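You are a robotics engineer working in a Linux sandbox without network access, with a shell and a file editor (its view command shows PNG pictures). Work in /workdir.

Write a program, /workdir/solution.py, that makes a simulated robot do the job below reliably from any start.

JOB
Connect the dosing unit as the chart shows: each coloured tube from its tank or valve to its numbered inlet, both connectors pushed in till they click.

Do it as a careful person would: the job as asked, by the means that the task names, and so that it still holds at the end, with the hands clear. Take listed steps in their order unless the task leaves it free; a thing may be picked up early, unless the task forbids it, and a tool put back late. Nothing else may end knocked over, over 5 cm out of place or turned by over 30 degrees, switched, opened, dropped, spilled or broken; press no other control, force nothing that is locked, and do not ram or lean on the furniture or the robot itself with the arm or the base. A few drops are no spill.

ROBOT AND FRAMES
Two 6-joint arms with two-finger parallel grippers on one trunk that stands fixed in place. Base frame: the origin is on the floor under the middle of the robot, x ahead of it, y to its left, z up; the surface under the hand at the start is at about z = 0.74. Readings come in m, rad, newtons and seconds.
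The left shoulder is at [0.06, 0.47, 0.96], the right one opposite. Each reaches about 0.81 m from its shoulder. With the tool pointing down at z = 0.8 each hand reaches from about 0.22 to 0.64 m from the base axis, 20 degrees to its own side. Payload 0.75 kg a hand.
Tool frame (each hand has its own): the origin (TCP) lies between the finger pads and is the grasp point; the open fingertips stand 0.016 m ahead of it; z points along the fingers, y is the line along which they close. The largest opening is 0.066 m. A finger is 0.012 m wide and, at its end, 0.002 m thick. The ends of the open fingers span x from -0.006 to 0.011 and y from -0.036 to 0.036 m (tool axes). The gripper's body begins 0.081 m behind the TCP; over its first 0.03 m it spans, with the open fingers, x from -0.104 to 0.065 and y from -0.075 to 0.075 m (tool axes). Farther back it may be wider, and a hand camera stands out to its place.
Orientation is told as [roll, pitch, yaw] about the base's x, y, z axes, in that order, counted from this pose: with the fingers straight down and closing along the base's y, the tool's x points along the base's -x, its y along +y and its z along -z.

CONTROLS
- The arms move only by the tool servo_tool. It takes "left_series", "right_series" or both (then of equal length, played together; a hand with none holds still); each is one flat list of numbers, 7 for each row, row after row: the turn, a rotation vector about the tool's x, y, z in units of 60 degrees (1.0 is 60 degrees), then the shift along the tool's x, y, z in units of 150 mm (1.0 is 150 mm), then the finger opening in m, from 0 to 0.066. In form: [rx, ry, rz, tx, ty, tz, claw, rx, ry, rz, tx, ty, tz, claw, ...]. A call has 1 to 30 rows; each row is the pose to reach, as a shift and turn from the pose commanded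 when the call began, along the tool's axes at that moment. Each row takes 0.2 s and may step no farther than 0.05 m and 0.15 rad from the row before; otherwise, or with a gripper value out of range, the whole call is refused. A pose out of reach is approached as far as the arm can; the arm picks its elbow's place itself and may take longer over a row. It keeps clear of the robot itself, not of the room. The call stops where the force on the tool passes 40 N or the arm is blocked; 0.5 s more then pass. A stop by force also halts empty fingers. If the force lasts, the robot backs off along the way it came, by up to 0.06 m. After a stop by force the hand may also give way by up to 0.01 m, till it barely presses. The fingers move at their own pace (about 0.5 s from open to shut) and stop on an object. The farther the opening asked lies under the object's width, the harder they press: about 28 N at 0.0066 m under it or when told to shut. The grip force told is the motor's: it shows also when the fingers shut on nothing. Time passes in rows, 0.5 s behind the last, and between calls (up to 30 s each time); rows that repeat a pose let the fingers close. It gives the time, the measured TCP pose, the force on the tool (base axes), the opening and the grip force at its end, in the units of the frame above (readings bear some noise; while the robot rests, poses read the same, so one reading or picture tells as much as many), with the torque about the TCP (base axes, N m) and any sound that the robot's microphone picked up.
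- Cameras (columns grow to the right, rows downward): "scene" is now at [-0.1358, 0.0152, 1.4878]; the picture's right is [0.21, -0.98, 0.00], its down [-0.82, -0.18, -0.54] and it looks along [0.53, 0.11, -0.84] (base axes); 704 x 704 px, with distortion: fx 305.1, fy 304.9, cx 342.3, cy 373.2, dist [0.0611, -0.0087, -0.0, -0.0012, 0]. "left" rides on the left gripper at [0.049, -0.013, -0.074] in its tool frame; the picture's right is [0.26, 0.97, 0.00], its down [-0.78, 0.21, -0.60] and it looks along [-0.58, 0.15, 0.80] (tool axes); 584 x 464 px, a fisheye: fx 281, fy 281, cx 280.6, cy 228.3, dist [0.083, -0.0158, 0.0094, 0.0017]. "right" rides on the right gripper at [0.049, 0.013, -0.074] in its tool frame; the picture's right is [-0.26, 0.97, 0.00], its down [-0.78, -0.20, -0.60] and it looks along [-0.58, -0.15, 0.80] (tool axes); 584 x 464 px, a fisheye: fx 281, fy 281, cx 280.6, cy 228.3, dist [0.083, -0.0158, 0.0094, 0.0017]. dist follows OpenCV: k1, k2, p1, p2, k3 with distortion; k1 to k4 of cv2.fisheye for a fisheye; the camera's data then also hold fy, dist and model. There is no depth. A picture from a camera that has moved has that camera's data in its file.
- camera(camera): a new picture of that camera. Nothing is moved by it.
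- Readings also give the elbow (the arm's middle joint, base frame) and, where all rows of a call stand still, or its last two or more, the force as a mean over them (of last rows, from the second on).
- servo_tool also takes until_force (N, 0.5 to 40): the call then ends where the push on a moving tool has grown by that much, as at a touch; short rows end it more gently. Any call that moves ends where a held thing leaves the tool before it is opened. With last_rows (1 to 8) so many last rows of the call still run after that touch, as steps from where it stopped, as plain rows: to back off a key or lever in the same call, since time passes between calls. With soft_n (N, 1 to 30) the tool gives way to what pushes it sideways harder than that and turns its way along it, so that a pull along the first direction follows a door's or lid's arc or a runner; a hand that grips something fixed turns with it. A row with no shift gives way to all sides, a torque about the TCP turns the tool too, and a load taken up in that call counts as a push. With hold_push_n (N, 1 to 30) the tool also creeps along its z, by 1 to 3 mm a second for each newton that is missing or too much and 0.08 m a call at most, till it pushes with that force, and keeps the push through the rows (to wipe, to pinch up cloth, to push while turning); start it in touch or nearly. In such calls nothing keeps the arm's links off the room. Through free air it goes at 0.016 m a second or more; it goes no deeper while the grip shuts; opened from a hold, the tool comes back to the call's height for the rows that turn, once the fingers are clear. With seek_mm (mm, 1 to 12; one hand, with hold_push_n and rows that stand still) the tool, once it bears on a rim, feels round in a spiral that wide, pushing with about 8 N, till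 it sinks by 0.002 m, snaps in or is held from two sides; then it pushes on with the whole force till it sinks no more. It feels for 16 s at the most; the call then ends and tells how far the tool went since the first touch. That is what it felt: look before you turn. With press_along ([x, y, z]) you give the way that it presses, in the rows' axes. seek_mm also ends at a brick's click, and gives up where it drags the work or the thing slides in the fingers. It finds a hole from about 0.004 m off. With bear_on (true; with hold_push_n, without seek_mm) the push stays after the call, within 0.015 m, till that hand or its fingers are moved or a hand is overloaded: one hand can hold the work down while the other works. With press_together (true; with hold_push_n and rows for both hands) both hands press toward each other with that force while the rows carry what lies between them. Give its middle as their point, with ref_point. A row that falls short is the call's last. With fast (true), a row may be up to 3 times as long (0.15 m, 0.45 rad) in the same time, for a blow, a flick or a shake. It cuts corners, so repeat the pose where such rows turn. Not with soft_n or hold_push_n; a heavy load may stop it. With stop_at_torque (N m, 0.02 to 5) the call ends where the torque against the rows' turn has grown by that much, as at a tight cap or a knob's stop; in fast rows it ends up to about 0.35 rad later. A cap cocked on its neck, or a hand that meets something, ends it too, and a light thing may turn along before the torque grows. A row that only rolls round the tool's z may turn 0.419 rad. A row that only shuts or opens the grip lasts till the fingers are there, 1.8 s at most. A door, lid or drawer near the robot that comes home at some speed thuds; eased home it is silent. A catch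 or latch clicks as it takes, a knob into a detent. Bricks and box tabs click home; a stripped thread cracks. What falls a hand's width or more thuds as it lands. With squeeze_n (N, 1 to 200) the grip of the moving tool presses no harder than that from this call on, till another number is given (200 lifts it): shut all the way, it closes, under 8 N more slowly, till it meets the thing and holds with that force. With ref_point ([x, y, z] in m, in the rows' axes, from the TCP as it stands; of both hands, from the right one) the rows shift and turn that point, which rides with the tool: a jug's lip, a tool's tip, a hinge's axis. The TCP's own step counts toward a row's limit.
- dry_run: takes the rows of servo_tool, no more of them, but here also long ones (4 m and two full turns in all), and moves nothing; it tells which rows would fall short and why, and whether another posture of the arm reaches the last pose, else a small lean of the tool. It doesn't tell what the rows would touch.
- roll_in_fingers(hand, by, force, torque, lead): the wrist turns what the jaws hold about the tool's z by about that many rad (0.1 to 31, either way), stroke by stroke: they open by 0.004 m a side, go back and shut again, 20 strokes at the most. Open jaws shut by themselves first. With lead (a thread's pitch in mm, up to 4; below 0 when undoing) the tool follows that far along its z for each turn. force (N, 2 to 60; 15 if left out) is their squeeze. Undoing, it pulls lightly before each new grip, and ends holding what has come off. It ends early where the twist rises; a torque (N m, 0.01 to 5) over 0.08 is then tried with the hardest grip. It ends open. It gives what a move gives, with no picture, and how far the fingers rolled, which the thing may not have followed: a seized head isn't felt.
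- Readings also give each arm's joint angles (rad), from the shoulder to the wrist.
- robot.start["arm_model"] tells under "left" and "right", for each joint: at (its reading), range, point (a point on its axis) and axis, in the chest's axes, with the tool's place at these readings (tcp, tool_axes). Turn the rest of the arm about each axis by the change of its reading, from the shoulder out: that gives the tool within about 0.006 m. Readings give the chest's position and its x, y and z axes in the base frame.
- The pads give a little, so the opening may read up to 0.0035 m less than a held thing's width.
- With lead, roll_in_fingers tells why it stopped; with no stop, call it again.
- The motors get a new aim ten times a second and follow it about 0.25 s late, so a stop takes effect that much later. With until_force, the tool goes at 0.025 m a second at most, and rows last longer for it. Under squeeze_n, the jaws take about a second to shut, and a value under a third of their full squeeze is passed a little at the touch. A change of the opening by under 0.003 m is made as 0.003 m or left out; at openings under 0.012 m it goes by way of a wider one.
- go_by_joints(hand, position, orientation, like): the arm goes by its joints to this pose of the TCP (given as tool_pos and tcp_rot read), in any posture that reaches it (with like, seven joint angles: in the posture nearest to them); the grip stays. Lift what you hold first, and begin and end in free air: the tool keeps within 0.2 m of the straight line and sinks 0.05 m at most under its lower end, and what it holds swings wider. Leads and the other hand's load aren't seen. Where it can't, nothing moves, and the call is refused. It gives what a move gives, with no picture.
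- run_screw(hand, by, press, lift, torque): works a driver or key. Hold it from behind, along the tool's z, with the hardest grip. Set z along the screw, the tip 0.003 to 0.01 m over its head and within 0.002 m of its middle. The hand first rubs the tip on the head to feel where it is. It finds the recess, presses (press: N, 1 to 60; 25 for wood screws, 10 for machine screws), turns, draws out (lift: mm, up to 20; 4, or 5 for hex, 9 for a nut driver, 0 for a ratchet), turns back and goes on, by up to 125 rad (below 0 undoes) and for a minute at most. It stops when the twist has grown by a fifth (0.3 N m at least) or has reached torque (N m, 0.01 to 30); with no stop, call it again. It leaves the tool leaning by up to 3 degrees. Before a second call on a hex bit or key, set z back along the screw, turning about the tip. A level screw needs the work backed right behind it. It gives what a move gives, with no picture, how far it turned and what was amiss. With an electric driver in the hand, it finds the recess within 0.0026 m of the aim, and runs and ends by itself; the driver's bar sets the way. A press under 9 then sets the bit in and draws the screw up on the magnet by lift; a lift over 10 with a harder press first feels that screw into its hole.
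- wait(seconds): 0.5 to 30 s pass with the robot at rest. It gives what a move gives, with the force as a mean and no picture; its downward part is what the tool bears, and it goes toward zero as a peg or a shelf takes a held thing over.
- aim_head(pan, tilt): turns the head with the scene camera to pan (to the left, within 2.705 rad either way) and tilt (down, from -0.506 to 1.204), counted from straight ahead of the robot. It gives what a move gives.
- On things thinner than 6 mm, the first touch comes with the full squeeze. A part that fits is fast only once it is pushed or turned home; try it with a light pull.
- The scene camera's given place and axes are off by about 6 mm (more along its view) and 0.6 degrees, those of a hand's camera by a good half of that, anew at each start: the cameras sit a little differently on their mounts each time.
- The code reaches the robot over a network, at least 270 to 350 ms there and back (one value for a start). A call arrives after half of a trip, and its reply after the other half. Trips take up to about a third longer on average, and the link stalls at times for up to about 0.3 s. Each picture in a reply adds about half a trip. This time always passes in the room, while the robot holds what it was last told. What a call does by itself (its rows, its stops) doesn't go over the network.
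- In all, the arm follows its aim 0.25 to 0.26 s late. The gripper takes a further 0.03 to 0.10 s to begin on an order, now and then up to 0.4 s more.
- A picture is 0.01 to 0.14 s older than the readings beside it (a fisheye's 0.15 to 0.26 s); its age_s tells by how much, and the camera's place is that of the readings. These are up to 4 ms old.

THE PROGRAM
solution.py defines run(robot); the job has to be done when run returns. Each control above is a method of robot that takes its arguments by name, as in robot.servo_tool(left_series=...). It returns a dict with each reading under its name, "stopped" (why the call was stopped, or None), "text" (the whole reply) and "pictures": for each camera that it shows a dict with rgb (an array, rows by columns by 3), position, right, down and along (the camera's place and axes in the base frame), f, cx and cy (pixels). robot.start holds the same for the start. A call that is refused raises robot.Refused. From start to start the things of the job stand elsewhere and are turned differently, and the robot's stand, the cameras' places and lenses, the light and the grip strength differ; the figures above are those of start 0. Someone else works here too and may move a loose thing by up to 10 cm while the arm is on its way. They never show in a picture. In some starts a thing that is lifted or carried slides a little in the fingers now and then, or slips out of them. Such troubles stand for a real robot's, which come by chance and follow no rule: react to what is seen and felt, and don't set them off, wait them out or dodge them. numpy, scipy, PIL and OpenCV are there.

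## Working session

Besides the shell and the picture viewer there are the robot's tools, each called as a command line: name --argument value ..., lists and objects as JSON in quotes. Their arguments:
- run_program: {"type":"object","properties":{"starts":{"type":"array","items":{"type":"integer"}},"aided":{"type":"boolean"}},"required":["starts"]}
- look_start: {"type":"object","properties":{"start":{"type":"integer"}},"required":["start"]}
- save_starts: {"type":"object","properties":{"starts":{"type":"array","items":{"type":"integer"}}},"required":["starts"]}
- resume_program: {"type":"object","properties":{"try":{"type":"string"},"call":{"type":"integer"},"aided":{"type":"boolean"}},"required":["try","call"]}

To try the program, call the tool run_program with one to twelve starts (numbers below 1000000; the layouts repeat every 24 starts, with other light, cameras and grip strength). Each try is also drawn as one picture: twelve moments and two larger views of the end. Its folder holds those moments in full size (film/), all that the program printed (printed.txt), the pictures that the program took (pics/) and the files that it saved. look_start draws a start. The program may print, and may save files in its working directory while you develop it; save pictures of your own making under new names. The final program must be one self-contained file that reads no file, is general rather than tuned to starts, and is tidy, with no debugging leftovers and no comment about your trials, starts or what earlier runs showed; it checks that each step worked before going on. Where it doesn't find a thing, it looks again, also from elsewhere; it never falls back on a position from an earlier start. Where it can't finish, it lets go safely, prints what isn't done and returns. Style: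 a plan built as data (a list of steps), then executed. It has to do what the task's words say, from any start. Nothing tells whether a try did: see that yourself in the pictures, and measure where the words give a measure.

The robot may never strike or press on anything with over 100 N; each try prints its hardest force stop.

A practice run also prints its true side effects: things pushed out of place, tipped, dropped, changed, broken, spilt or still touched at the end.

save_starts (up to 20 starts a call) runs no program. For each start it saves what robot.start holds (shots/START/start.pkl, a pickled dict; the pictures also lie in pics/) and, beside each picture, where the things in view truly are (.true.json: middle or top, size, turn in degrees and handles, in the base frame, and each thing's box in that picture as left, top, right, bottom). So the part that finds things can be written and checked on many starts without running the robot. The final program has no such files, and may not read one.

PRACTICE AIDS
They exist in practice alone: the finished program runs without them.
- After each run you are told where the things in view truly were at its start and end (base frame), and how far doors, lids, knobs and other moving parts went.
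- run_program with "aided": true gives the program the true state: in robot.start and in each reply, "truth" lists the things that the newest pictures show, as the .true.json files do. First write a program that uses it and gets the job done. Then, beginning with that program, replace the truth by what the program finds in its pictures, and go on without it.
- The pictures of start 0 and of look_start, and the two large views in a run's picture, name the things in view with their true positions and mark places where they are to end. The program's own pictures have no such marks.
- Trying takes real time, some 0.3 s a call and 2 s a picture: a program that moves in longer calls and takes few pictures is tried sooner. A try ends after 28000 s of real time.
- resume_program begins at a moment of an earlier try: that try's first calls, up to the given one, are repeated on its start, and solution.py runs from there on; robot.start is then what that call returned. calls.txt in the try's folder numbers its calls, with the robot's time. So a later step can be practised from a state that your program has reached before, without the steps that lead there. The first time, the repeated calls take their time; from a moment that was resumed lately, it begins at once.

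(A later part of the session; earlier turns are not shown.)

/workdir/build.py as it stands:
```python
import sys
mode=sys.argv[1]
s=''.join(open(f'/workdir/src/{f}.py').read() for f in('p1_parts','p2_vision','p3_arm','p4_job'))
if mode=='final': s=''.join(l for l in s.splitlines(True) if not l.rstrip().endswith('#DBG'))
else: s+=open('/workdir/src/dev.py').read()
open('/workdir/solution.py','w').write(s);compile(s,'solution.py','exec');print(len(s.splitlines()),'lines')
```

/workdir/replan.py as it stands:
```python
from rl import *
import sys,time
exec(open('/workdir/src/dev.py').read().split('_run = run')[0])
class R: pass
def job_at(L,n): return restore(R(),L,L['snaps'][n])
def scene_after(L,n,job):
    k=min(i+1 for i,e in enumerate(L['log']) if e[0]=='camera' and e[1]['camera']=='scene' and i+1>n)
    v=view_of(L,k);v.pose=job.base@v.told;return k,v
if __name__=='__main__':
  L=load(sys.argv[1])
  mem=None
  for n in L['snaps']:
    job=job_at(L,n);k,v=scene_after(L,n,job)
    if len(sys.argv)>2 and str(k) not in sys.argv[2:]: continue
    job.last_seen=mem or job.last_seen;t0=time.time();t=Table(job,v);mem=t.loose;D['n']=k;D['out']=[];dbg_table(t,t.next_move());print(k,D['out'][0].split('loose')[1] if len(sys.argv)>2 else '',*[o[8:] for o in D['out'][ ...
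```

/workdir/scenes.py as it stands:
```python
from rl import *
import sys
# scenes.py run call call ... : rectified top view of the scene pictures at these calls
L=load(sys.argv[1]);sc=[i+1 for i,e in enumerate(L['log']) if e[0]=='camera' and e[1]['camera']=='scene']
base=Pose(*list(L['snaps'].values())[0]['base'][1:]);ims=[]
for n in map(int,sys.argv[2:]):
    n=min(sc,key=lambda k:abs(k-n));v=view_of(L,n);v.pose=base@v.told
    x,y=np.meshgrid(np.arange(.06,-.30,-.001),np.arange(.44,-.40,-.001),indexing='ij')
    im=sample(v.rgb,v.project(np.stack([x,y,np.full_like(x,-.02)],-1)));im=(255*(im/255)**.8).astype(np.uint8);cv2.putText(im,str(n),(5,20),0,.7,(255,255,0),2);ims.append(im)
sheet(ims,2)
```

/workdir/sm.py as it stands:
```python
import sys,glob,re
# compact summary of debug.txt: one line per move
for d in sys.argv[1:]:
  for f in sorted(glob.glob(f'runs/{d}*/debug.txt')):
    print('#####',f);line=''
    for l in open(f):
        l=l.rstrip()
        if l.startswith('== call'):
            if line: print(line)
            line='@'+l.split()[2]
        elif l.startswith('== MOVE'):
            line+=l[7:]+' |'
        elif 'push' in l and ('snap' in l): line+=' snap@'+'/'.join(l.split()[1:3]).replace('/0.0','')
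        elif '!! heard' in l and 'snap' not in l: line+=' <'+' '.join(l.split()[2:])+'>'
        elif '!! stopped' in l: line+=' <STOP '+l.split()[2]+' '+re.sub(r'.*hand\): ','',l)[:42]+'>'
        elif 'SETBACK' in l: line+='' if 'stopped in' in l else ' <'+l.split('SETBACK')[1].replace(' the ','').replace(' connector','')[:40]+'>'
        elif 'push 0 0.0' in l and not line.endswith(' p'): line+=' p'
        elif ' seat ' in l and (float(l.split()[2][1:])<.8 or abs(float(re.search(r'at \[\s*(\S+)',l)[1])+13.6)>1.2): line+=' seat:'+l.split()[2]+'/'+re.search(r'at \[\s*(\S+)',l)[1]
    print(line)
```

```bash
cd /workdir; R="022_start25 022_start26 022_start28 022_start30 022_start31 022_start34 022_start35 022_start36 023_start25 023_start28 023_start37 023_start38 023_start40 023_start41 023_start42 023_start43"; echo $R | tr ' ' '\n' | xargs -P2 -I{} sh -c 'python replan.py {} > v/new_{}.txt 2>/dev/null'; for r in $R; do echo "## $r"; diff <(sed 's/ [0-9.]*s$//' v/old_$r.txt) <(sed 's/ [0-9.]*s$//' v/new_$r.txt) | grep '^[<>]'; done
```

```text
## 022_start25
< 131  blu(-151,250,-47) i1 l P12 L-10/0 c3.0 k2.5
> 131  yel(-53,-135,9) DISH  r P18 L-20/0 c1.3 k0.0
## 022_start26
## 022_start28
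## 022_start30
## 022_start31
< 94  pur(-115,-35,3) i5 r P12 L0/0 c2.0 k0.0 TO(-115,-13)
> 94  pur(-115,-35,3) i5 r P18 L0/0 c0.1 k0.0
## 022_start34
< 163  blu(-81,224,-24) i1 l P12 L0/0 c3.8 k0.0 COLLAR TO(-81,269)
> 163  pur(-94,7,-36) i5 r P12 L0/0 c2.1 k0.0 TO(-94,52)
## 022_start35
## 022_start36
< 97  yel(-89,-86,11) i2 r P24 L0/20 c1.9 k0.0
> 97  gre(-95,-251,11) i4 r P18 L-10/10 c0.7 k0.0
## 023_start25
< 102  gre(-42,-214,-21) i4 r P18 L0/10 c0.4 k0.0
> 102  yel(-54,-135,12) DISH  r P18 L-20/0 c1.3 k0.0
## 023_start28
< 258  pin(-105,103,0) i3 l P24 L0/0 c3.1 k0.0 TO(-135,71)
> 258  pur(-66,-23,11) i5 r P18 L-20/0 c3.1 k1.8
## 023_start37
< 242  pur(-87,9,-33) i5 l P12 L0/0 c2.3 k0.0 TO(-152,-35)
> 242  pur(-87,9,-33) i5 l P18 L0/0 c2.3 k0.0 TO(-87,-12)
## 023_start38
< 195  yel(-42,-89,-10) i2 r P30 L-10/20 c2.9 k0.6
> 195  gre(-93,-227,7) i4 r P12 L0/10 c0.5 k0.0
< 292  yel(-41,55,39) i2 l P30 L-20/0 c1.6 k0.0
< 298  yel(-40,57,34) i2 l P30 L-10/0 c1.4 k0.8
> 292  pur(-133,-32,0) i5 r P12 L10/10 c3.0 k0.0 COLLAR TO(-133,-112)
> 298  pur(-133,-32,0) i5 r P12 L10/10 c3.0 k0.0 COLLAR TO(-133,-112)
## 023_start40
## 023_start41
## 023_start42
## 023_start43
```

run_program --starts '[44,45,46,47,48,49,50,51,52,53,54,55]' --aided true

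```text
start 44: the program ran to its end; ended at 580 s after 395 calls; force stops 0; side effects: none; picture: runs/024_start44/film.png
truly, at the start (base frame, m): green tube middle [0.307, -0.318, 0.743]; green connector middle [0.403, -0.226, 0.748], turned -62.0 degrees; green connector middle [0.437, -0.29, 0.748], turned -62.0 degrees; pink tube middle [0.266, 0.105, 0.745]; pink connector middle [0.363, 0.188, 0.748], turned -67.0 degrees; pink connector middle [0.404, 0.125, 0.749], turned -69.0 degrees; blue tube middle [0.276, 0.223, 0.743]; blue connector middle [0.375, 0.313, 0.748], turned -60.0 degrees; blue connector middle [0.406, 0.249, 0.748], turned -64.0 degrees; yellow tube middle [0.323, -0.142, 0.743]; yellow connector middle [0.43, -0.063, 0.748], turned -69.0 degrees; yellow connector middle [0.456, -0.13, 0.748], turned -69.0 degrees; purple tube middle [0.292, 0.038, 0.745]; purple connector middle [0.418, 0.07, 0.748], turned -92.0 degrees; purple connector middle [0.422, 0.002, 0.748], turned -90.0 degrees; cup peg middle [0.416, -0.431, 0.792], turned -90.0 degrees
truly, at the end (base frame, m): green tube middle [0.394, -0.142, 0.764]; green connector middle [0.513, -0.037, 0.786], turned -90.0 degrees; green connector middle [0.513, -0.247, 0.786], turned -90.0 degrees; pink tube middle [0.401, 0.127, 0.763]; pink connector middle [0.513, 0.255, 0.786], turned -90.0 degrees; pink connector middle [0.513, 0.005, 0.786], turned -91.0 degrees; blue tube middle [0.399, 0.213, 0.765]; blue connector middle [0.513, 0.335, 0.786], turned -90.0 degrees; blue connector middle [0.513, 0.089, 0.786], turned -91.0 degrees; yellow tube middle [0.394, -0.056, 0.762]; yellow connector middle [0.513, 0.047, 0.786], turned -90.0 degrees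; yellow connector middle [0.513, -0.16, 0.786], turned -90.0 degrees; purple tube middle [0.4, 0.046, 0.763]; purple connector middle [0.513, 0.168, 0.786], turned -90.0 degrees; purple connector middle [0.513, -0.079, 0.786], turned -90.0 degrees; cup peg middle [0.416, -0.431, 0.792], turned -90.0 degrees
END calls 395 t 578.8 cpu 31.409362428

start 45: the program ran to its end; ended at 711 s after 476 calls; force stops 0; side effects: none; picture: runs/024_start45/film.png
truly, at the start (base frame, m): green tube middle [0.311, -0.248, 0.743]; green connector middle [0.44, -0.282, 0.748], turned -120.0 degrees; green connector middle [0.403, -0.344, 0.748], turned -121.0 degrees; pink tube middle [0.27, 0.035, 0.743]; pink connector middle [0.394, 0.086, 0.748], turned -83.0 degrees; pink connector middle [0.402, 0.014, 0.748], turned -83.0 degrees; blue tube middle [0.322, 0.212, 0.743]; blue connector middle [0.455, 0.224, 0.748], turned -101.0 degrees; blue connector middle [0.441, 0.153, 0.748], turned -101.0 degrees; yellow tube middle [0.268, -0.166, 0.745]; yellow connector middle [0.402, -0.144, 0.748], turned -94.0 degrees; yellow connector middle [0.389, -0.217, 0.748], turned -97.0 degrees; purple tube middle [0.33, -0.071, 0.743]; purple connector middle [0.457, -0.036, 0.748], turned -89.0 degrees; purple connector middle [0.459, -0.108, 0.748], turned -90.0 degrees; cup peg middle [0.416, -0.531, 0.792], turned -90.0 degrees
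truly, at the end (base frame, m): green tube middle [0.394, -0.243, 0.763]; green connector middle [0.513, -0.137, 0.786], turned -90.0 degrees; green connector middle [0.513, -0.347, 0.786], turned -91.0 degrees; pink tube middle [0.406, 0.049, 0.763]; pink connector middle [0.513, 0.155, 0.786], turned -90.0 degrees; pink connector middle [0.513, -0.095, 0.786], turned -90.0 degrees; blue tube middle [0.404, 0.096, 0.764]; blue connector middle [0.513, 0.235, 0.786], turned -89.0 degrees; blue connector middle [0.513, -0.011, 0.786], turned -90.0 degrees; yellow tube middle [0.395, -0.156, 0.761]; yellow connector middle [0.512, -0.053, 0.786], turned -90.0 degrees; yellow connector middle [0.513, -0.26, 0.786], turned -90.0 degrees; purple tube middle [0.409, -0.035, 0.767]; purple connector middle [0.512, 0.068, 0.786], turned -89.0 degrees; purple connector middle [0.513, -0.179, 0.786], turned -90.0 degrees; push cap middle [0.306, 0.43, 0.758], turned -90.0 degrees
Setback: the purple connector does not show in the fingers.
Setback: the right arm stopped in row 3 (right hand): the held thing left the tool.
END calls 476 t 710.3 cpu 47.159308096

start 46: the program ran to its end; ended at 569 s after 393 calls; force stops 0; side effects: none; picture: runs/024_start46/film.png
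truly, at the start (base frame, m): green tube middle [0.327, -0.315, 0.743]; green connector middle [0.455, -0.281, 0.748], turned -91.0 degrees; green connector middle [0.454, -0.353, 0.748], turned -91.0 degrees; pink tube middle [0.285, 0.127, 0.743]; pink connector middle [0.418, 0.134, 0.748], turned -103.0 degrees; pink connector middle [0.402, 0.063, 0.748], turned -103.0 degrees; blue tube middle [0.294, 0.259, 0.743]; blue connector middle [0.422, 0.296, 0.748], turned -90.0 degrees; blue connector middle [0.422, 0.224, 0.748], turned -90.0 degrees; yellow tube middle [0.281, -0.176, 0.743]; yellow connector middle [0.397, -0.11, 0.748], turned -76.0 degrees; yellow connector middle [0.414, -0.18, 0.748], turned -76.0 degrees; purple tube middle [0.289, -0.006, 0.743]; purple connector middle [0.421, 0.005, 0.748], turned -101.0 degrees; purple connector middle [0.408, -0.066, 0.748], turned -101.0 degrees; cup peg middle [0.416, -0.481, 0.792], turned -90.0 degrees
truly, at the end (base frame, m): green tube middle [0.394, -0.193, 0.764]; green connector middle [0.513, -0.087, 0.786], turned -89.0 degrees; green connector middle [0.513, -0.297, 0.786], turned -90.0 degrees; pink tube middle [0.401, 0.079, 0.763]; pink connector middle [0.513, 0.205, 0.786], turned -90.0 degrees; pink connector middle [0.513, -0.045, 0.786], turned -90.0 degrees; blue tube middle [0.4, 0.163, 0.762]; blue connector middle [0.513, 0.285, 0.786], turned -89.0 degrees; blue connector middle [0.513, 0.039, 0.786], turned -90.0 degrees; yellow tube middle [0.394, -0.107, 0.764]; yellow connector middle [0.513, -0.004, 0.786], turned -89.0 degrees; yellow connector middle [0.513, -0.21, 0.786], turned -90.0 degrees; purple tube middle [0.4, -0.004, 0.763]; purple connector middle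 [0.513, 0.118, 0.786], turned -90.0 degrees; purple connector middle [0.513, -0.129, 0.786], turned -90.0 degrees; push cap middle [0.306, 0.48, 0.758], turned -90.0 degrees
END calls 393 t 568.1 cpu 31.052149144

start 47: the program ran to its end; ended at 877 s after 577 calls; force stops 0; side effects: none; picture: runs/024_start47/film.png
truly, at the start (base frame, m): green tube middle [0.333, -0.306, 0.743]; green connector middle [0.439, -0.225, 0.748], turned -68.0 degrees; green connector middle [0.466, -0.292, 0.748], turned -68.0 degrees; pink tube middle [0.288, 0.106, 0.744]; pink connector middle [0.39, 0.192, 0.748], turned -65.0 degrees; pink connector middle [0.421, 0.126, 0.749], turned -66.0 degrees; blue tube middle [0.336, 0.228, 0.743]; blue connector middle [0.425, 0.321, 0.748], turned -54.0 degrees; blue connector middle [0.468, 0.263, 0.748], turned -54.0 degrees; yellow tube middle [0.309, -0.125, 0.743]; yellow connector middle [0.422, -0.054, 0.748], turned -73.0 degrees; yellow connector middle [0.443, -0.123, 0.748], turned -73.0 degrees; purple tube middle [0.286, 0.075, 0.745]; purple connector middle [0.438, 0.064, 0.748], turned -102.0 degrees; purple connector middle [0.366, -0.019, 0.748], turned -116.0 degrees; cup peg middle [0.416, -0.431, 0.792], turned -90.0 degrees
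truly, at the end (base frame, m): green tube middle [0.395, -0.142, 0.762]; green connector middle [0.513, -0.037, 0.786], turned -90.0 degrees; green connector middle [0.513, -0.247, 0.786], turned -90.0 degrees; pink tube middle [0.444, 0.123, 0.785]; pink connector middle [0.513, 0.005, 0.786], turned 91.0 degrees; pink connector middle [0.513, 0.254, 0.786], turned -88.0 degrees; blue tube middle [0.454, 0.154, 0.787]; blue connector middle [0.512, 0.335, 0.786], turned -89.0 degrees; blue connector middle [0.512, 0.089, 0.786], turned -90.0 degrees; yellow tube middle [0.399, -0.07, 0.767]; yellow connector middle [0.512, 0.047, 0.786], turned -89.0 degrees; yellow connector middle [0.513, -0.16, 0.786], turned -90.0 degrees; purple tube middle [0.432, 0.081, 0.781]; purple connector middle [0.513, 0.168, 0.785], turned -91.0 degrees; purple connector middle [0.513, -0.078, 0.786], turned -93.0 degrees; cup peg middle [0.416, -0.431, 0.792], turned -90.0 degrees
Setback: the right arm stopped in row 7 (right hand): the held thing left the tool.
Setback: the left arm stopped in row 6 (left hand): the held thing left the tool.
Setback: the yellow connector does not show in the fingers.
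Setback: the purple connector cannot be brought before inlet 5.
END calls 577 t 876.3 cpu 55.635662721

start 48: the program ran to its end; ended at 709 s after 455 calls; force stops 0; side effects: none; picture: runs/024_start48/film.png
truly, at the start (base frame, m): green tube middle [0.308, -0.241, 0.743]; green connector middle [0.439, -0.217, 0.748], turned -95.0 degrees; green connector middle [0.432, -0.289, 0.748], turned -95.0 degrees; pink tube middle [0.335, 0.17, 0.743]; pink connector middle [0.466, 0.193, 0.748], turned -96.0 degrees; pink connector middle [0.459, 0.121, 0.748], turned -96.0 degrees; blue tube middle [0.322, 0.347, 0.743]; blue connector middle [0.455, 0.347, 0.748], turned -106.0 degrees; blue connector middle [0.435, 0.277, 0.748], turned -106.0 degrees; yellow tube middle [0.337, -0.13, 0.743]; yellow connector middle [0.465, -0.096, 0.748], turned -91.0 degrees; yellow connector middle [0.464, -0.168, 0.748], turned -91.0 degrees; purple tube middle [0.322, 0.029, 0.743]; purple connector middle [0.45, 0.067, 0.748], turned -89.0 degrees; purple connector middle [0.451, -0.005, 0.748], turned -89.0 degrees; cup peg middle [0.416, -0.431, 0.792], turned -90.0 degrees
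truly, at the end (base frame, m): green tube middle [0.395, -0.142, 0.762]; green connector middle [0.513, -0.037, 0.786], turned -90.0 degrees; green connector middle [0.513, -0.247, 0.786], turned -91.0 degrees; pink tube middle [0.4, 0.129, 0.763]; pink connector middle [0.513, 0.255, 0.786], turned -90.0 degrees; pink connector middle [0.513, 0.005, 0.786], turned -90.0 degrees; blue tube middle [0.4, 0.211, 0.764]; blue connector middle [0.513, 0.335, 0.786], turned -90.0 degrees; blue connector middle [0.513, 0.089, 0.786], turned -90.0 degrees; yellow tube middle [0.394, -0.059, 0.763]; yellow connector middle [0.513, 0.047, 0.786], turned -90.0 degrees; yellow connector middle [0.513, -0.16, 0.786], turned -90.0 degrees; purple tube middle [0.4, 0.047, 0.764]; purple connector middle [0.513, 0.168, 0.786], turned -90.0 degrees; purple connector middle [0.513, -0.079, 0.786], turned -90.0 degrees; cup peg middle [0.416, -0.431, 0.792], turned -90.0 degrees
Setback: the yellow connector has shifted too far in the fingers.
Setback: the purple connector does not show in the fingers.
END calls 455 t 708.6 cpu 48.854790409

start 49: the program ran to its end; ended at 881 s after 572 calls; force stops 0; side effects: none; picture: runs/024_start49/film.png
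truly, at the start (base frame, m): green tube middle [0.336, -0.211, 0.745]; green connector middle [0.467, -0.215, 0.748], turned -104.0 degrees; green connector middle [0.453, -0.272, 0.748], turned -104.0 degrees; pink tube middle [0.307, 0.223, 0.743]; pink connector middle [0.44, 0.212, 0.748], turned -110.0 degrees; pink connector middle [0.415, 0.145, 0.748], turned -110.0 degrees; blue tube middle [0.263, 0.354, 0.743]; blue connector middle [0.394, 0.328, 0.748], turned -117.0 degrees; blue connector middle [0.361, 0.264, 0.748], turned -117.0 degrees; yellow tube middle [0.334, -0.125, 0.745]; yellow connector middle [0.454, -0.063, 0.748], turned -76.0 degrees; yellow connector middle [0.465, -0.135, 0.748], turned -80.0 degrees; purple tube middle [0.283, 0.057, 0.743]; purple connector middle [0.416, 0.068, 0.748], turned -101.0 degrees; purple connector middle [0.402, -0.003, 0.748], turned -101.0 degrees
truly, at the end (base frame, m): green tube middle [0.395, -0.142, 0.763]; green connector middle [0.513, -0.037, 0.786], turned -89.0 degrees; green connector middle [0.513, -0.247, 0.786], turned -90.0 degrees; pink tube middle [0.4, 0.131, 0.764]; pink connector middle [0.513, 0.255, 0.786], turned -90.0 degrees; pink connector middle [0.513, 0.005, 0.786], turned -91.0 degrees; blue tube middle [0.4, 0.211, 0.762]; blue connector middle [0.513, 0.335, 0.786], turned -90.0 degrees; blue connector middle [0.513, 0.089, 0.786], turned -90.0 degrees; yellow tube middle [0.404, -0.057, 0.763]; yellow connector middle [0.513, 0.047, 0.786], turned -90.0 degrees; yellow connector middle [0.513, -0.16, 0.786], turned -90.0 degrees; purple tube middle [0.399, 0.046, 0.766]; purple connector middle [0.513, 0.168, 0.786], turned -90.0 degrees; purple connector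 middle [0.513, -0.079, 0.786], turned -91.0 degrees; cup peg middle [0.416, -0.431, 0.792], turned -90.0 degrees
Setback: the left arm stopped in row 6 (left hand): the held thing left the tool.
Setback: the right arm stopped in row 4 (right hand): the held thing left the tool.
Setback: the fingers do not hold the green connector.
Setback: the green connector is not where it was seen.
END calls 572 t 880.5 cpu 55.110399556

start 50: the program ran to its end; ended at 693 s after 465 calls; force stops 0; side effects: none; picture: runs/024_start50/film.png
truly, at the start (base frame, m): green tube middle [0.328, -0.411, 0.743]; green connector middle [0.445, -0.348, 0.748], turned -77.0 degrees; green connector middle [0.461, -0.419, 0.748], turned -77.0 degrees; pink tube middle [0.329, 0.061, 0.746]; pink connector middle [0.459, 0.075, 0.748], turned -100.0 degrees; pink connector middle [0.453, 0.007, 0.748], turned -100.0 degrees; blue tube middle [0.317, 0.172, 0.745]; blue connector middle [0.421, 0.267, 0.748], turned -62.0 degrees; blue connector middle [0.438, 0.197, 0.748], turned -57.0 degrees; yellow tube middle [0.327, -0.227, 0.743]; yellow connector middle [0.457, -0.198, 0.748], turned -93.0 degrees; yellow connector middle [0.453, -0.27, 0.748], turned -93.0 degrees; purple tube middle [0.295, -0.061, 0.743]; purple connector middle [0.428, -0.052, 0.748], turned -102.0 degrees; purple connector middle [0.413, -0.122, 0.748], turned -102.0 degrees; cup peg middle [0.416, -0.531, 0.792], turned -90.0 degrees
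truly, at the end (base frame, m): green tube middle [0.394, -0.241, 0.764]; green connector middle [0.513, -0.137, 0.786], turned -90.0 degrees; green connector middle [0.513, -0.347, 0.786], turned -90.0 degrees; pink tube middle [0.4, 0.029, 0.764]; pink connector middle [0.513, 0.155, 0.786], turned -90.0 degrees; pink connector middle [0.513, -0.095, 0.786], turned -90.0 degrees; blue tube middle [0.4, 0.112, 0.762]; blue connector middle [0.513, 0.235, 0.786], turned -90.0 degrees; blue connector middle [0.513, -0.011, 0.786], turned -91.0 degrees; yellow tube middle [0.394, -0.156, 0.764]; yellow connector middle [0.513, -0.053, 0.786], turned -89.0 degrees; yellow connector middle [0.513, -0.26, 0.786], turned -90.0 degrees; purple tube middle [0.4, -0.056, 0.763]; purple connector middle [0.513, 0.068, 0.786], turned -90.0 degrees; purple connector middle [0.513, -0.179, 0.786], turned -90.0 degrees; push cap middle [0.306, 0.43, 0.758], turned -90.0 degrees
Setback: the pink connector does not click into HAND SOAP.
END calls 465 t 692.7 cpu 39.170428753

start 51: the program ran to its end; ended at 851 s after 572 calls; force stops 0; side effects: none; picture: runs/024_start51/film.png
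truly, at the start (base frame, m): green tube middle [0.332, -0.306, 0.743]; green connector middle [0.415, -0.203, 0.748], turned -55.0 degrees; green connector middle [0.457, -0.262, 0.748], turned -55.0 degrees; pink tube middle [0.349, 0.233, 0.743]; pink connector middle [0.479, 0.197, 0.748], turned -118.0 degrees; pink connector middle [0.439, 0.138, 0.748], turned -122.0 degrees; blue tube middle [0.297, 0.389, 0.743]; blue connector middle [0.429, 0.361, 0.748], turned -113.0 degrees; blue connector middle [0.405, 0.334, 0.748], turned -99.0 degrees; yellow tube middle [0.341, -0.027, 0.745]; yellow connector middle [0.472, -0.055, 0.748], turned -118.0 degrees; yellow connector middle [0.438, -0.117, 0.748], turned -116.0 degrees; purple tube middle [0.332, 0.025, 0.744]; purple connector middle [0.45, 0.071, 0.748], turned -85.0 degrees; purple connector middle [0.468, 0.005, 0.749], turned -85.0 degrees; cup peg middle [0.416, -0.431, 0.792], turned -90.0 degrees
truly, at the end (base frame, m): green tube middle [0.394, -0.14, 0.763]; green connector middle [0.513, -0.037, 0.786], turned -90.0 degrees; green connector middle [0.513, -0.247, 0.786], turned -90.0 degrees; pink tube middle [0.401, 0.136, 0.761]; pink connector middle [0.513, 0.255, 0.786], turned -90.0 degrees; pink connector middle [0.513, 0.006, 0.786], turned -91.0 degrees; blue tube middle [0.41, 0.211, 0.758]; blue connector middle [0.513, 0.335, 0.786], turned -90.0 degrees; blue connector middle [0.513, 0.089, 0.786], turned -90.0 degrees; yellow tube middle [0.395, -0.065, 0.763]; yellow connector middle [0.513, 0.047, 0.786], turned -90.0 degrees; yellow connector middle [0.513, -0.16, 0.786], turned -91.0 degrees; purple tube middle [0.4, 0.043, 0.762]; purple connector middle [0.513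, 0.168, 0.786], turned -90.0 degrees; purple connector middle [0.513, -0.079, 0.786], turned -90.0 degrees; cup peg middle [0.416, -0.431, 0.792], turned -90.0 degrees
Setback: the yellow connector cannot be brought before inlet 2.
END calls 572 t 850.6 cpu 51.040978908

start 52: the program ran to its end; ended at 696 s after 449 calls; force stops 0; side effects: none; picture: runs/024_start52/film.png
truly, at the start (base frame, m): green tube middle [0.326, -0.393, 0.743]; green connector middle [0.414, -0.293, 0.748], turned -57.0 degrees; green connector middle [0.453, -0.353, 0.748], turned -57.0 degrees; pink tube middle [0.305, 0.075, 0.743]; pink connector middle [0.438, 0.082, 0.748], turned -103.0 degrees; pink connector middle [0.422, 0.011, 0.748], turned -103.0 degrees; blue tube middle [0.313, 0.251, 0.743]; blue connector middle [0.446, 0.261, 0.748], turned -102.0 degrees; blue connector middle [0.431, 0.19, 0.748], turned -102.0 degrees; yellow tube middle [0.312, -0.151, 0.745]; yellow connector middle [0.445, -0.164, 0.748], turned -111.0 degrees; yellow connector middle [0.418, -0.231, 0.748], turned -112.0 degrees; purple tube middle [0.324, -0.08, 0.745]; purple connector middle [0.449, -0.045, 0.748], turned -90.0 degrees; purple connector middle [0.454, -0.115, 0.749], turned -90.0 degrees; corner post middle [0.486, -0.531, 0.809], turned -90.0 degrees
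truly, at the end (base frame, m): green tube middle [0.395, -0.241, 0.763]; green connector middle [0.513, -0.137, 0.786], turned -90.0 degrees; green connector middle [0.513, -0.347, 0.786], turned -90.0 degrees; pink tube middle [0.401, 0.026, 0.764]; pink connector middle [0.513, 0.155, 0.786], turned -89.0 degrees; pink connector middle [0.513, -0.095, 0.786], turned -90.0 degrees; blue tube middle [0.399, 0.113, 0.765]; blue connector middle [0.513, 0.235, 0.786], turned -90.0 degrees; blue connector middle [0.513, -0.01, 0.786], turned -92.0 degrees; yellow tube middle [0.394, -0.16, 0.763]; yellow connector middle [0.513, -0.053, 0.786], turned -89.0 degrees; yellow connector middle [0.513, -0.26, 0.786], turned -90.0 degrees; purple tube middle [0.4, -0.055, 0.763]; purple connector middle [0.513, 0.068, 0.786], turned -89.0 degrees; purple connector middle [0.513, -0.179, 0.786], turned -90.0 degrees; push cap middle [0.306, 0.43, 0.758], turned -90.0 degrees
Setback: the fingers do not hold the yellow connector.
END calls 449 t 695.0 cpu 47.218323266

start 53: the program ran to its end; ended at 851 s after 550 calls; force stops 0; side effects: none; picture: runs/024_start53/film.png
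truly, at the start (base frame, m): green tube middle [0.331, -0.235, 0.745]; green connector middle [0.464, -0.243, 0.748], turned -104.0 degrees; green connector middle [0.448, -0.265, 0.748], turned -88.0 degrees; pink tube middle [0.325, 0.191, 0.743]; pink connector middle [0.458, 0.207, 0.748], turned -100.0 degrees; pink connector middle [0.445, 0.136, 0.748], turned -98.0 degrees; blue tube middle [0.281, 0.205, 0.745]; blue connector middle [0.323, 0.318, 0.748], turned -41.0 degrees; blue connector middle [0.379, 0.305, 0.749], turned -32.0 degrees; yellow tube middle [0.337, -0.156, 0.743]; yellow connector middle [0.444, -0.076, 0.748], turned -69.0 degrees; yellow connector middle [0.468, -0.142, 0.748], turned -69.0 degrees; purple tube middle [0.334, -0.016, 0.743]; purple connector middle [0.452, 0.046, 0.748], turned -78.0 degrees; purple connector middle [0.467, -0.025, 0.748], turned -78.0 degrees; cup peg middle [0.416, -0.431, 0.792], turned -90.0 degrees
truly, at the end (base frame, m): green tube middle [0.394, -0.142, 0.763]; green connector middle [0.513, -0.037, 0.786], turned -90.0 degrees; green connector middle [0.513, -0.247, 0.786], turned -89.0 degrees; pink tube middle [0.4, 0.129, 0.763]; pink connector middle [0.512, 0.255, 0.786], turned -90.0 degrees; pink connector middle [0.513, 0.005, 0.786], turned -91.0 degrees; blue tube middle [0.399, 0.212, 0.764]; blue connector middle [0.513, 0.335, 0.786], turned -90.0 degrees; blue connector middle [0.513, 0.089, 0.786], turned -91.0 degrees; yellow tube middle [0.394, -0.056, 0.764]; yellow connector middle [0.513, 0.047, 0.786], turned -90.0 degrees; yellow connector middle [0.513, -0.16, 0.786], turned -90.0 degrees; purple tube middle [0.4, 0.045, 0.762]; purple connector middle [0.513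, 0.168, 0.786], turned -90.0 degrees; purple connector middle [0.513, -0.079, 0.786], turned -90.0 degrees; cup peg middle [0.416, -0.431, 0.792], turned -90.0 degrees
Setback: the left arm stopped in row 6 (left hand): the held thing left the tool.
Setback: the left arm stopped in row 7 (left hand): the held thing left the tool.
Setback: the right arm stopped in row 7 (right hand): the held thing left the tool.
Setback: the purple connector cannot be brought before inlet 5.
Setback: the green connector has shifted too far in the fingers.
END calls 550 t 850.4 cpu 42.255350174

start 54: the program ran to its end; ended at 573 s after 385 calls; force stops 0; side effects: none; picture: runs/024_start54/film.png
truly, at the start (base frame, m): green tube middle [0.275, -0.238, 0.743]; green connector middle [0.4, -0.192, 0.748], turned -85.0 degrees; green connector middle [0.406, -0.264, 0.748], turned -85.0 degrees; pink tube middle [0.327, 0.226, 0.743]; pink connector middle [0.458, 0.203, 0.748], turned -116.0 degrees; pink connector middle [0.427, 0.138, 0.748], turned -116.0 degrees; blue tube middle [0.301, 0.386, 0.743]; blue connector middle [0.425, 0.338, 0.748], turned -127.0 degrees; blue connector middle [0.382, 0.28, 0.748], turned -127.0 degrees; yellow tube middle [0.31, -0.113, 0.743]; yellow connector middle [0.44, -0.084, 0.748], turned -93.0 degrees; yellow connector middle [0.436, -0.156, 0.748], turned -93.0 degrees; purple tube middle [0.321, 0.072, 0.743]; purple connector middle [0.453, 0.085, 0.748], turned -100.0 degrees; purple connector middle [0.44, 0.014, 0.748], turned -100.0 degrees; cup peg middle [0.416, -0.431, 0.792], turned -90.0 degrees
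truly, at the end (base frame, m): green tube middle [0.394, -0.141, 0.763]; green connector middle [0.513, -0.037, 0.786], turned -90.0 degrees; green connector middle [0.513, -0.247, 0.786], turned -90.0 degrees; pink tube middle [0.4, 0.129, 0.764]; pink connector middle [0.513, 0.255, 0.786], turned -90.0 degrees; pink connector middle [0.513, 0.005, 0.786], turned -90.0 degrees; blue tube middle [0.4, 0.212, 0.763]; blue connector middle [0.513, 0.335, 0.786], turned -90.0 degrees; blue connector middle [0.513, 0.089, 0.786], turned -90.0 degrees; yellow tube middle [0.394, -0.056, 0.762]; yellow connector middle [0.513, 0.047, 0.786], turned -89.0 degrees; yellow connector middle [0.513, -0.16, 0.786], turned -90.0 degrees; purple tube middle [0.4, 0.043, 0.762]; purple connector middle [0.513, 0.168, 0.786], turned -90.0 degrees; purple connector middle [0.513, -0.079, 0.786], turned -90.0 degrees; cup peg middle [0.416, -0.431, 0.792], turned -90.0 degrees
END calls 385 t 572.1 cpu 31.476214617

start 55: the program ran to its end; ended at 611 s after 411 calls; force stops 0; side effects: none; picture: runs/024_start55/film.png
truly, at the start (base frame, m): green tube middle [0.276, -0.192, 0.744]; green connector middle [0.407, -0.19, 0.749], turned -107.0 degrees; green connector middle [0.392, -0.268, 0.748], turned -109.0 degrees; pink tube middle [0.276, 0.202, 0.743]; pink connector middle [0.408, 0.18, 0.748], turned -115.0 degrees; pink connector middle [0.377, 0.115, 0.748], turned -115.0 degrees; blue tube middle [0.322, 0.312, 0.743]; blue connector middle [0.453, 0.337, 0.748], turned -95.0 degrees; blue connector middle [0.446, 0.265, 0.748], turned -95.0 degrees; yellow tube middle [0.33, -0.124, 0.745]; yellow connector middle [0.458, -0.084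, 0.748], turned -89.0 degrees; yellow connector middle [0.458, -0.159, 0.748], turned -89.0 degrees; purple tube middle [0.279, -0.006, 0.743]; purple connector middle [0.403, 0.041, 0.748], turned -85.0 degrees; purple connector middle [0.41, -0.031, 0.748], turned -85.0 degrees
truly, at the end (base frame, m): green tube middle [0.394, -0.142, 0.763]; green connector middle [0.513, -0.037, 0.786], turned -90.0 degrees; green connector middle [0.513, -0.247, 0.786], turned -90.0 degrees; pink tube middle [0.4, 0.13, 0.763]; pink connector middle [0.512, 0.255, 0.786], turned -90.0 degrees; pink connector middle [0.513, 0.005, 0.786], turned -90.0 degrees; blue tube middle [0.4, 0.214, 0.763]; blue connector middle [0.513, 0.335, 0.786], turned -90.0 degrees; blue connector middle [0.513, 0.089, 0.786], turned -91.0 degrees; yellow tube middle [0.393, -0.054, 0.768]; yellow connector middle [0.513, 0.047, 0.786], turned -89.0 degrees; yellow connector middle [0.513, -0.16, 0.786], turned -90.0 degrees; purple tube middle [0.4, 0.045, 0.763]; purple connector middle [0.513, 0.168, 0.786], turned -91.0 degrees; purple connector middle [0.513, -0.079, 0.786], turned -90.0 degrees; cup peg middle [0.416, -0.431, 0.792], turned -90.0 degrees
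END calls 411 t 610.7 cpu 39.271515318
```

```bash
cd /workdir; cp -r src src_024; python build.py final; cp solution.py final_024.py; python sm.py 024 | grep -v "| p snap@[0-9.]*\(/[0-9.]*\)\?$" | cut -c1-170
```

```text
1520 lines
##### runs/024_start44/debug.txt
@370
@395
##### runs/024_start45/debug.txt
@93 pur(-66,59,0) GLASS l P30 L-10/0 c1.1 k0.0 | <purple does not show infingers> seat:q0.00/-13.1
@248 pin(-123,109,3) i3 l P12 L0/0 c2.1 k0.0 TO(-153,77) |
@299 pin(-131,178,12) HAND  l P24 L10/0 c3.6 k3.2 | <0 PART 1> p snap@18
@379 pin(-71,112,-31) i3 r P18 L20/0 c2.8 k1.5 | <STOP 392 the held thing left the tool; the commande>
@399 pin(-62,124,-24) i3 l P12 L0/0 c4.1 k0.0 COLLAR TO(-92,79) |
@451
@476
##### runs/024_start46/debug.txt
@366
@393
##### runs/024_start47/debug.txt
@266 yel(-78,-131,-32) DISH  r P24 L20/0 c1.4 k0.0 | <STOP 275 the held thing left the tool; the commande> seat:q0.00/-13.1
@281 pin(-62,67,-84) HAND  l P18 L10/10 c3.3 k0.0 COLLAR TO(-62,202) | < RETHINK>
@287 pin(-73,66,50) HAND  l P12 L-10/-10 c4.8 k1.8 COLLAR TO(-138,126) | < RETHINK>
@293 pin(-76,69,36) HAND  l P24 L0/0 c2.2 k1.9 | <STOP 306 the held thing left the tool; the commande> seat:q0.00/-13.1
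@312 pin(-74,53,35) HAND  l P18 L-10/0 c2.3 k1.5 | < RETHINK>
@356 yel(-50,-105,-23) DISH  r P30 L20/0 c1.9 k0.0 | <yellow does not show infingers>
@377 pur(-140,-13,-69) i5 r P12 L10/0 c1.1 k0.1 | <purple cannot be brought before inlet 5> seat:q0.00/-13.1
@471 seat:q1.00/-15.1 seat:q1.00/-15.2 seat:q1.00/-15.4
@498 pin(-14,0,0) i3 r P30 L10/10 c0.9 k3.0 INPORT | p <526 pop> p snap@14
@550 seat:q1.00/-15.1 seat:q1.00/-15.1
@577
##### runs/024_start48/debug.txt
@161 yel(-57,-100,0) i2 r P30 L0/20 c2.0 k0.0 | <yellow has shifted too far infingers> seat:q0.00/-13.1
@253 yel(-53,-92,7) i2 r P30 L0/0 c3.3 k0.0 COLLAR TO(-60,42) |
@269 pur(-74,-20,-39) i5 r P18 L10/0 c3.5 k2.5 | < RETHINK>
@275 pur(-75,-20,-38) i5 r P30 L10/0 c1.8 k0.7 | <purple does not show infingers>
@428
@455
##### runs/024_start49/debug.txt
@194 pur(-102,65,36) GLASS l P18 L0/0 c0.1 k0.0 | <STOP 203 the held thing left the tool; the commande>
@242 gre(-28,-253,-24) i4 r P12 L0/0 c2.4 k0.0 TO(-60,-208) |
@361 gre(-53,-188,-23) i4 r P18 L10/10 c1.6 k1.0 | <STOP 370 the held thing left the tool; the commande>
@377 gre(-50,-184,-24) i4 r P30 L0/0 c2.4 k1.6 | <fingers do not holdgreen> seat:q0.00/-13.1
@393 gre(-39,-164,-24) i4 r P30 L10/0 c4.5 k2.4 | <0 PART -6> <green is not where it was seen>
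@411 gre(-46,-146,-23) i4 r P24 L-10/10 c2.3 k0.5 | < RETHINK>
@418 gre(-38,-160,-20) i4 r P12 L0/0 c5.6 k1.5 COLLAR TO(-68,-205) | <0 PART -12>
@471 seat:q1.00/-15.7
@497 yel(-14,-165,0) DISH  r P18 L0/0 c0.1 k3.0 INPORT | p <521 pop> p snap@18 seat:q1.00/-14.8
@546
@572
##### runs/024_start50/debug.txt
@192 pin(-21,240,48) HAND  l P18 L0/0 c0.1 k0.0 | p <pink does not click into HAND SOAP> seat:q0.00/-13.1
@440
@465
##### runs/024_start51/debug.txt
@167 pur(-73,66,1) GLASS l P30 L20/0 c1.9 k0.0 | <0 PART -1> p snap@14
@207 pur(-40,-19,0) i5 r P18 L0/0 c3.6 k0.0 TUBE TO(-60,-64) | <0 PART -13>
@303 yel(-44,-87,-36) i2 r P30 L20/20 c4.4 k1.3 | <yellow cannot be brought before inlet 2>
@335 pur(-46,-43,-12) i5 r P30 L0/0 c2.6 k0.0 COLLAR TO(-60,-103) | <0 PART 5>
@391 gre(-81,-169,20) i4 r P18 L0/10 c1.8 k1.5 | <0 PART -10> p snap@14
@428 yel(-65,-10,-3) i2 l P24 L-10/0 c2.1 k1.5 | <0 PART 0> p snap@21/2.0
@470 seat:q1.00/-15.4
@497 blu(-14,84,0) i1 l P18 L0/0 c0.1 k3.0 INPORT | p <521 pop> p snap@16
@546
@572
##### runs/024_start52/debug.txt
@196 yel(-26,-43,-12) i2 r P18 L0/0 c3.7 k3.6 | <0 PART 0> <fingers do not holdyellow>
@222 pur(-24,-24,-12) i5 r P18 L-10/0 c3.7 k3.4 | <0 PART 7> p snap@16
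@264 gre(-88,-164,30) i4 r P12 L-10/0 c2.1 k1.5 | <0 PART 13> p snap@16
@368 blu(-68,260,-10) i1 l P18 L0/0 c3.8 k0.2 COLLAR TO(-98,292) |
@384 blu(-69,253,-24) i1 l P18 L10/-20 c3.6 k2.2 | <0 PART 0> p snap@18
@424 seat:q1.00/-15.
@449
##### runs/024_start53/debug.txt
@96 pur(-72,40,12) GLASS l P18 L0/0 c0.1 k0.0 | <STOP 105 the held thing left the tool; the commande> seat:q0.00/-13.1
@111 pur(-78,40,12) GLASS l P24 L0/0 c0.5 k0.0 | <STOP 120 the held thing left the tool; the commande> seat:q0.00/-13.1
@225 pur(-54,-29,-29) i5 r P18 L20/0 c1.4 k0.1 | <STOP 234 the held thing left the tool; the commande>
@240 pur(-60,-33,-36) i5 r P24 L20/0 c1.8 k0.1 | <purple cannot be brought before inlet 5> seat:q0.00/-13.1
@300 blu(-181,296,71) i1 l P18 L10/0 c1.2 k0.8 | <0 PART 0> p snap@16
@371 gre(-63,-246,-12) i4 r P30 L0/0 c2.9 k0.2 COLLAR TO(-63,-234) | <0 PART 1>
@422 gre(-76,-262,-48) FLOOR r P18 L0/0 c0.1 k0.0 | p <green has shifted too far infingers> seat:q0.00/-13.1
@523 seat:q1.00/-14.8
@550
##### runs/024_start54/debug.txt
@360
@385
##### runs/024_start55/debug.txt
@94 pur(-120,35,1) GLASS l P12 L0/0 c2.0 k0.0 TO(-120,57) |
@308 gre(-58,-160,-24) i4 r P30 L10/0 c2.1 k1.5 | <0 PART 0> p snap@19/2.0
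@384
@411
```

```bash
cd /workdir; show(){ awk "/== call $2 /,/SETBACK/" runs/$1/debug.txt | cut -c1-150 | grep -v "sight\|blocked\|== call"; }; show 024_start47 377; show 024_start51 303; show 024_start53 240; show 024_start50 192 | head -60; python scenes.py 024_start47 266 281 312 356 377 410 471 577
```

```text
== MOVE pur(-140,-13,-69) i5 r P12 L10/0 c1.1 k0.1
   grasp miss [ 2.   0.6 -1.1] 0.016
  #388 held q0.95 m1* at [-65.7 -83.8  -3.7] ax [-1.2  0.5] hand [-1.4 -0.1 12. ] 10.9 ERR [-0.8  0.2 -0.7] yaw -0.2 tilt -1
  #390 held q0.98 m2* at [-48.7 -80.4   2.7] ax [-0.  -0.1] hand [-1.  -0.1 11.5] 11.3 ERR [-0.8 -0.4 -0.3] yaw -0.0 tilt -1
  #392 held q0.98 m1 at [-40.1 -82.8  -0.1] ax [0.2 0. ] hand [-0.9 -0.  11.4] 11.2 ERR [-1.2  0.2 -0.1] yaw 0.2 tilt -1
   tip [-5.9  1.1  0.6]
   tip [-1.2  1.2 -0.5]
   tip [-0.5 -0.4 -4.4]
  !! SETBACK the purple connector cannot be brought before inlet 5
== MOVE yel(-44,-87,-36) i2 r P30 L20/20 c4.4 k1.3
   grasp miss [1.9 1.1 0.9] 0.0167
  #318 held q0.60 m0 at [-57.6  40.3  -5.5] ax [  8.2 -15.7] hand [-5.  -2.9 23.4] 38.8 ERR [11.3 -0.7 -5.5] yaw 6.5 tilt 0
  #320 held q0.52 m0 at [-60.8  45.1  -0.6] ax [-6.4 18.5] hand [ 4.  -0.4 16.3] 18.7 ERR [ 1.1  0.1 -1.6] yaw -0.8 tilt 16
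  #322 held q0.69 m0 at [-29.9  39.9  -3.6] ax [  5.6 -20.2] hand [-3.9 -2.7 21.7] 40.3 ERR [10.  -2.1 -5.6] yaw 7.0 tilt -3
   tip [-5.9 -3.4 -9.5]
   tip [-2.8  1.7 -0.3]
   tip [0.1 2.  4.1]
  !! SETBACK the yellow connector cannot be brought before inlet 2
== MOVE pur(-60,-33,-36) i5 r P24 L20/0 c1.8 k0.1
   grasp miss [ 0.1 -1.9  1.3] 0.0166
  #251 held q0.94 m2* at [-62.8 -83.8   1.6] ax [0.3 0.6] hand [-3.3 -0.4 18.5] 23.3 ERR [ 0.1  0.2 -0.4] yaw 0.3 tilt 0
  #253 held q0.96 m2* at [-49.8 -83.3  -0.1] ax [ 0.  -0.2] hand [-3.  -0.3 18.3] 23.3 ERR [ 0.1 -0.3 -1.1] yaw 0.0 tilt -1
  #255 held q1.00 m1 at [-40.7 -83.1   0.7] ax [-0.1 -0.4] hand [-2.6 -0.2 17.7] 23.6 ERR [-0.8 -0.1 -0.3] yaw -0.1 tilt -1
   tip [-4.3 -0.4  1. ]
   tip [-1.2  2.6  0.7]
   tip [-1.9 -1.6 -3.7]
  !! SETBACK the purple connector cannot be brought before inlet 5
== MOVE pin(-21,240,48) HAND  l P18 L0/0 c0.1 k0.0
   grasp miss [-10.1   1.8   1.4] 0.0156
  #207 held q0.60 m1* at [-66.2 249.1   1.9] ax [ 3.2 -3.6] hand [-12.1   0.2  11.3] 21.3 ERR [-3.3 -0.9  1.9] yaw 0.2 tilt 1
  #209 held q0.57 m0 at [-51.5 250.1   0.8] ax [-0.5 -0.9] hand [-11.3  -0.5   9.1] 22.1 ERR [-4.6 -0.9  3.8] yaw 0.5 tilt 4
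  #211 held q0.65 m0 at [-41.6 248.7   1.8] ax [-0.4 -0.1] hand [-9.6 -1.2  6.3] 22.2 ERR [-6.7 -1.3  5.8] yaw -0.4 tilt 5
   tip [-6.9  1.  -1.8]
   tip [-6.6 -1.  -2.9]
   tip [-6.5 -1.3 -3. ]
   push 0 0.0 [1.3 1.5] tip [-6.2 -1.7 -2.9] 
   push 0 0.0 [2.5 2.5] tip [-6.3 -1.8 -3. ] 
   push 2 0.0 [2.5 2.5] tip [-6.2 -1.6 -2.7] 
   push 4 0.0 [2.5 2.5] tip [-6.2 -1.4 -2.7] 
   push 6.5 0.0 [2.5 2.5] tip [-6.1 -1.3 -2.8] 
   push 9 2.0 [2.5 2.5] tip [-5.  -0.2 -1.9] 
   push 11.5 2.0 [2.5 2.5] tip [-4.3  0.1 -2.2] 
  #225 held q0.60 m0 at [-53.9 250.7   1.7] ax [-1.9  3.1] hand [-9.7 -0.9  9.2] 19.9 ERR [-4.  -0.3  2.7] yaw 0.1 tilt 5
  #227 held q0.65 m0 at [-46.6 250.1   1.1] ax [ 0.7 -0.8] hand [-9.6 -0.7  9.5] 21.2 ERR [-3.7 -0.9  3.1] yaw 0.7 tilt 3
  #229 held q0.82 m0 at [-41.3 250.2   2.8] ax [-0.  -0.9] hand [-8.2 -1.3  7.2] 22.3 ERR [-5.4 -0.8  4.8] yaw -0.0 tilt 4
   tip [-5.1 -0.1  0.3]
   tip [-4.3 -1.4 -1.3]
   tip [-3.5 -2.1 -0.4]
   push 0 0.0 [1.5 0.4] tip [-3.2 -2.  -0.8] 
   push 0 0.0 [2.5 1.2] tip [-1.7 -1.3 -0.5] 
   push 2 0.0 [2.5 1.7] tip [-1.6 -1.2 -0.6] 
   push 4 0.0 [2.5 2.3] tip [-1.3 -1.1 -0.5] 
   push 6.5 0.0 [2.5 2.5] tip [-0. -1. -0.] 
   push 9 2.0 [2.5 2.5] tip [ 0.8 -0.3 -0.6] 
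   push 11.5 2.0 [2.5 2.5] tip [ 1.4 -0.1 -1.4] 
  #243 held q0.85 m0 at [-58.5 253.5  -1.3] ax [ 0.6 -1.3] hand [-8.2 -0.7  8.8] 23.8 ERR [-4.6 -0.5  1.7] yaw 1.6 tilt 8
  #245 held q0.85 m0 at [-49.8 251.    2.1] ax [-0.9  2.1] hand [-7.7 -1.3  6.9] 21.8 ERR [-5.9 -1.   4.1] yaw 1.1 tilt 9
  #247 held q0.80 m0 at [-39.8 250.   -0.8] ax [-0.4  1.9] hand [-7.9 -1.3  6.9] 20.0 ERR [-5.9 -1.   4.2] yaw 0.6 tilt 7
   tip [-5.8  0.1  0.5]
   tip [-4.5 -1.4 -0.5]
   tip [-4.  -2.4 -0.8]
   push 0 0.0 [1.5 0.8] tip [-1.  -1.5 -0.2] 
   push 0 0.0 [2.5 1. ] tip [-1.  -1.4 -0.3] 
   push 2 0.0 [2.5 1.3] tip [-0.9 -1.4 -0.4] 
   push 4 0.0 [2.5 1.8] tip [-0.5 -1.3 -0.4] 
   push 6.5 0.0 [2.5 2.1] tip [ 0.2 -0.9 -0.3] 
   push 9 2.0 [2.5 2.4] tip [ 2.4 -0.9 -0.4] 
   push 11.5 2.0 [2.5 2.5] tip [ 2.8 -0.8 -0.9] 
  !! SETBACK the pink connector does not click into HAND SOAP
```

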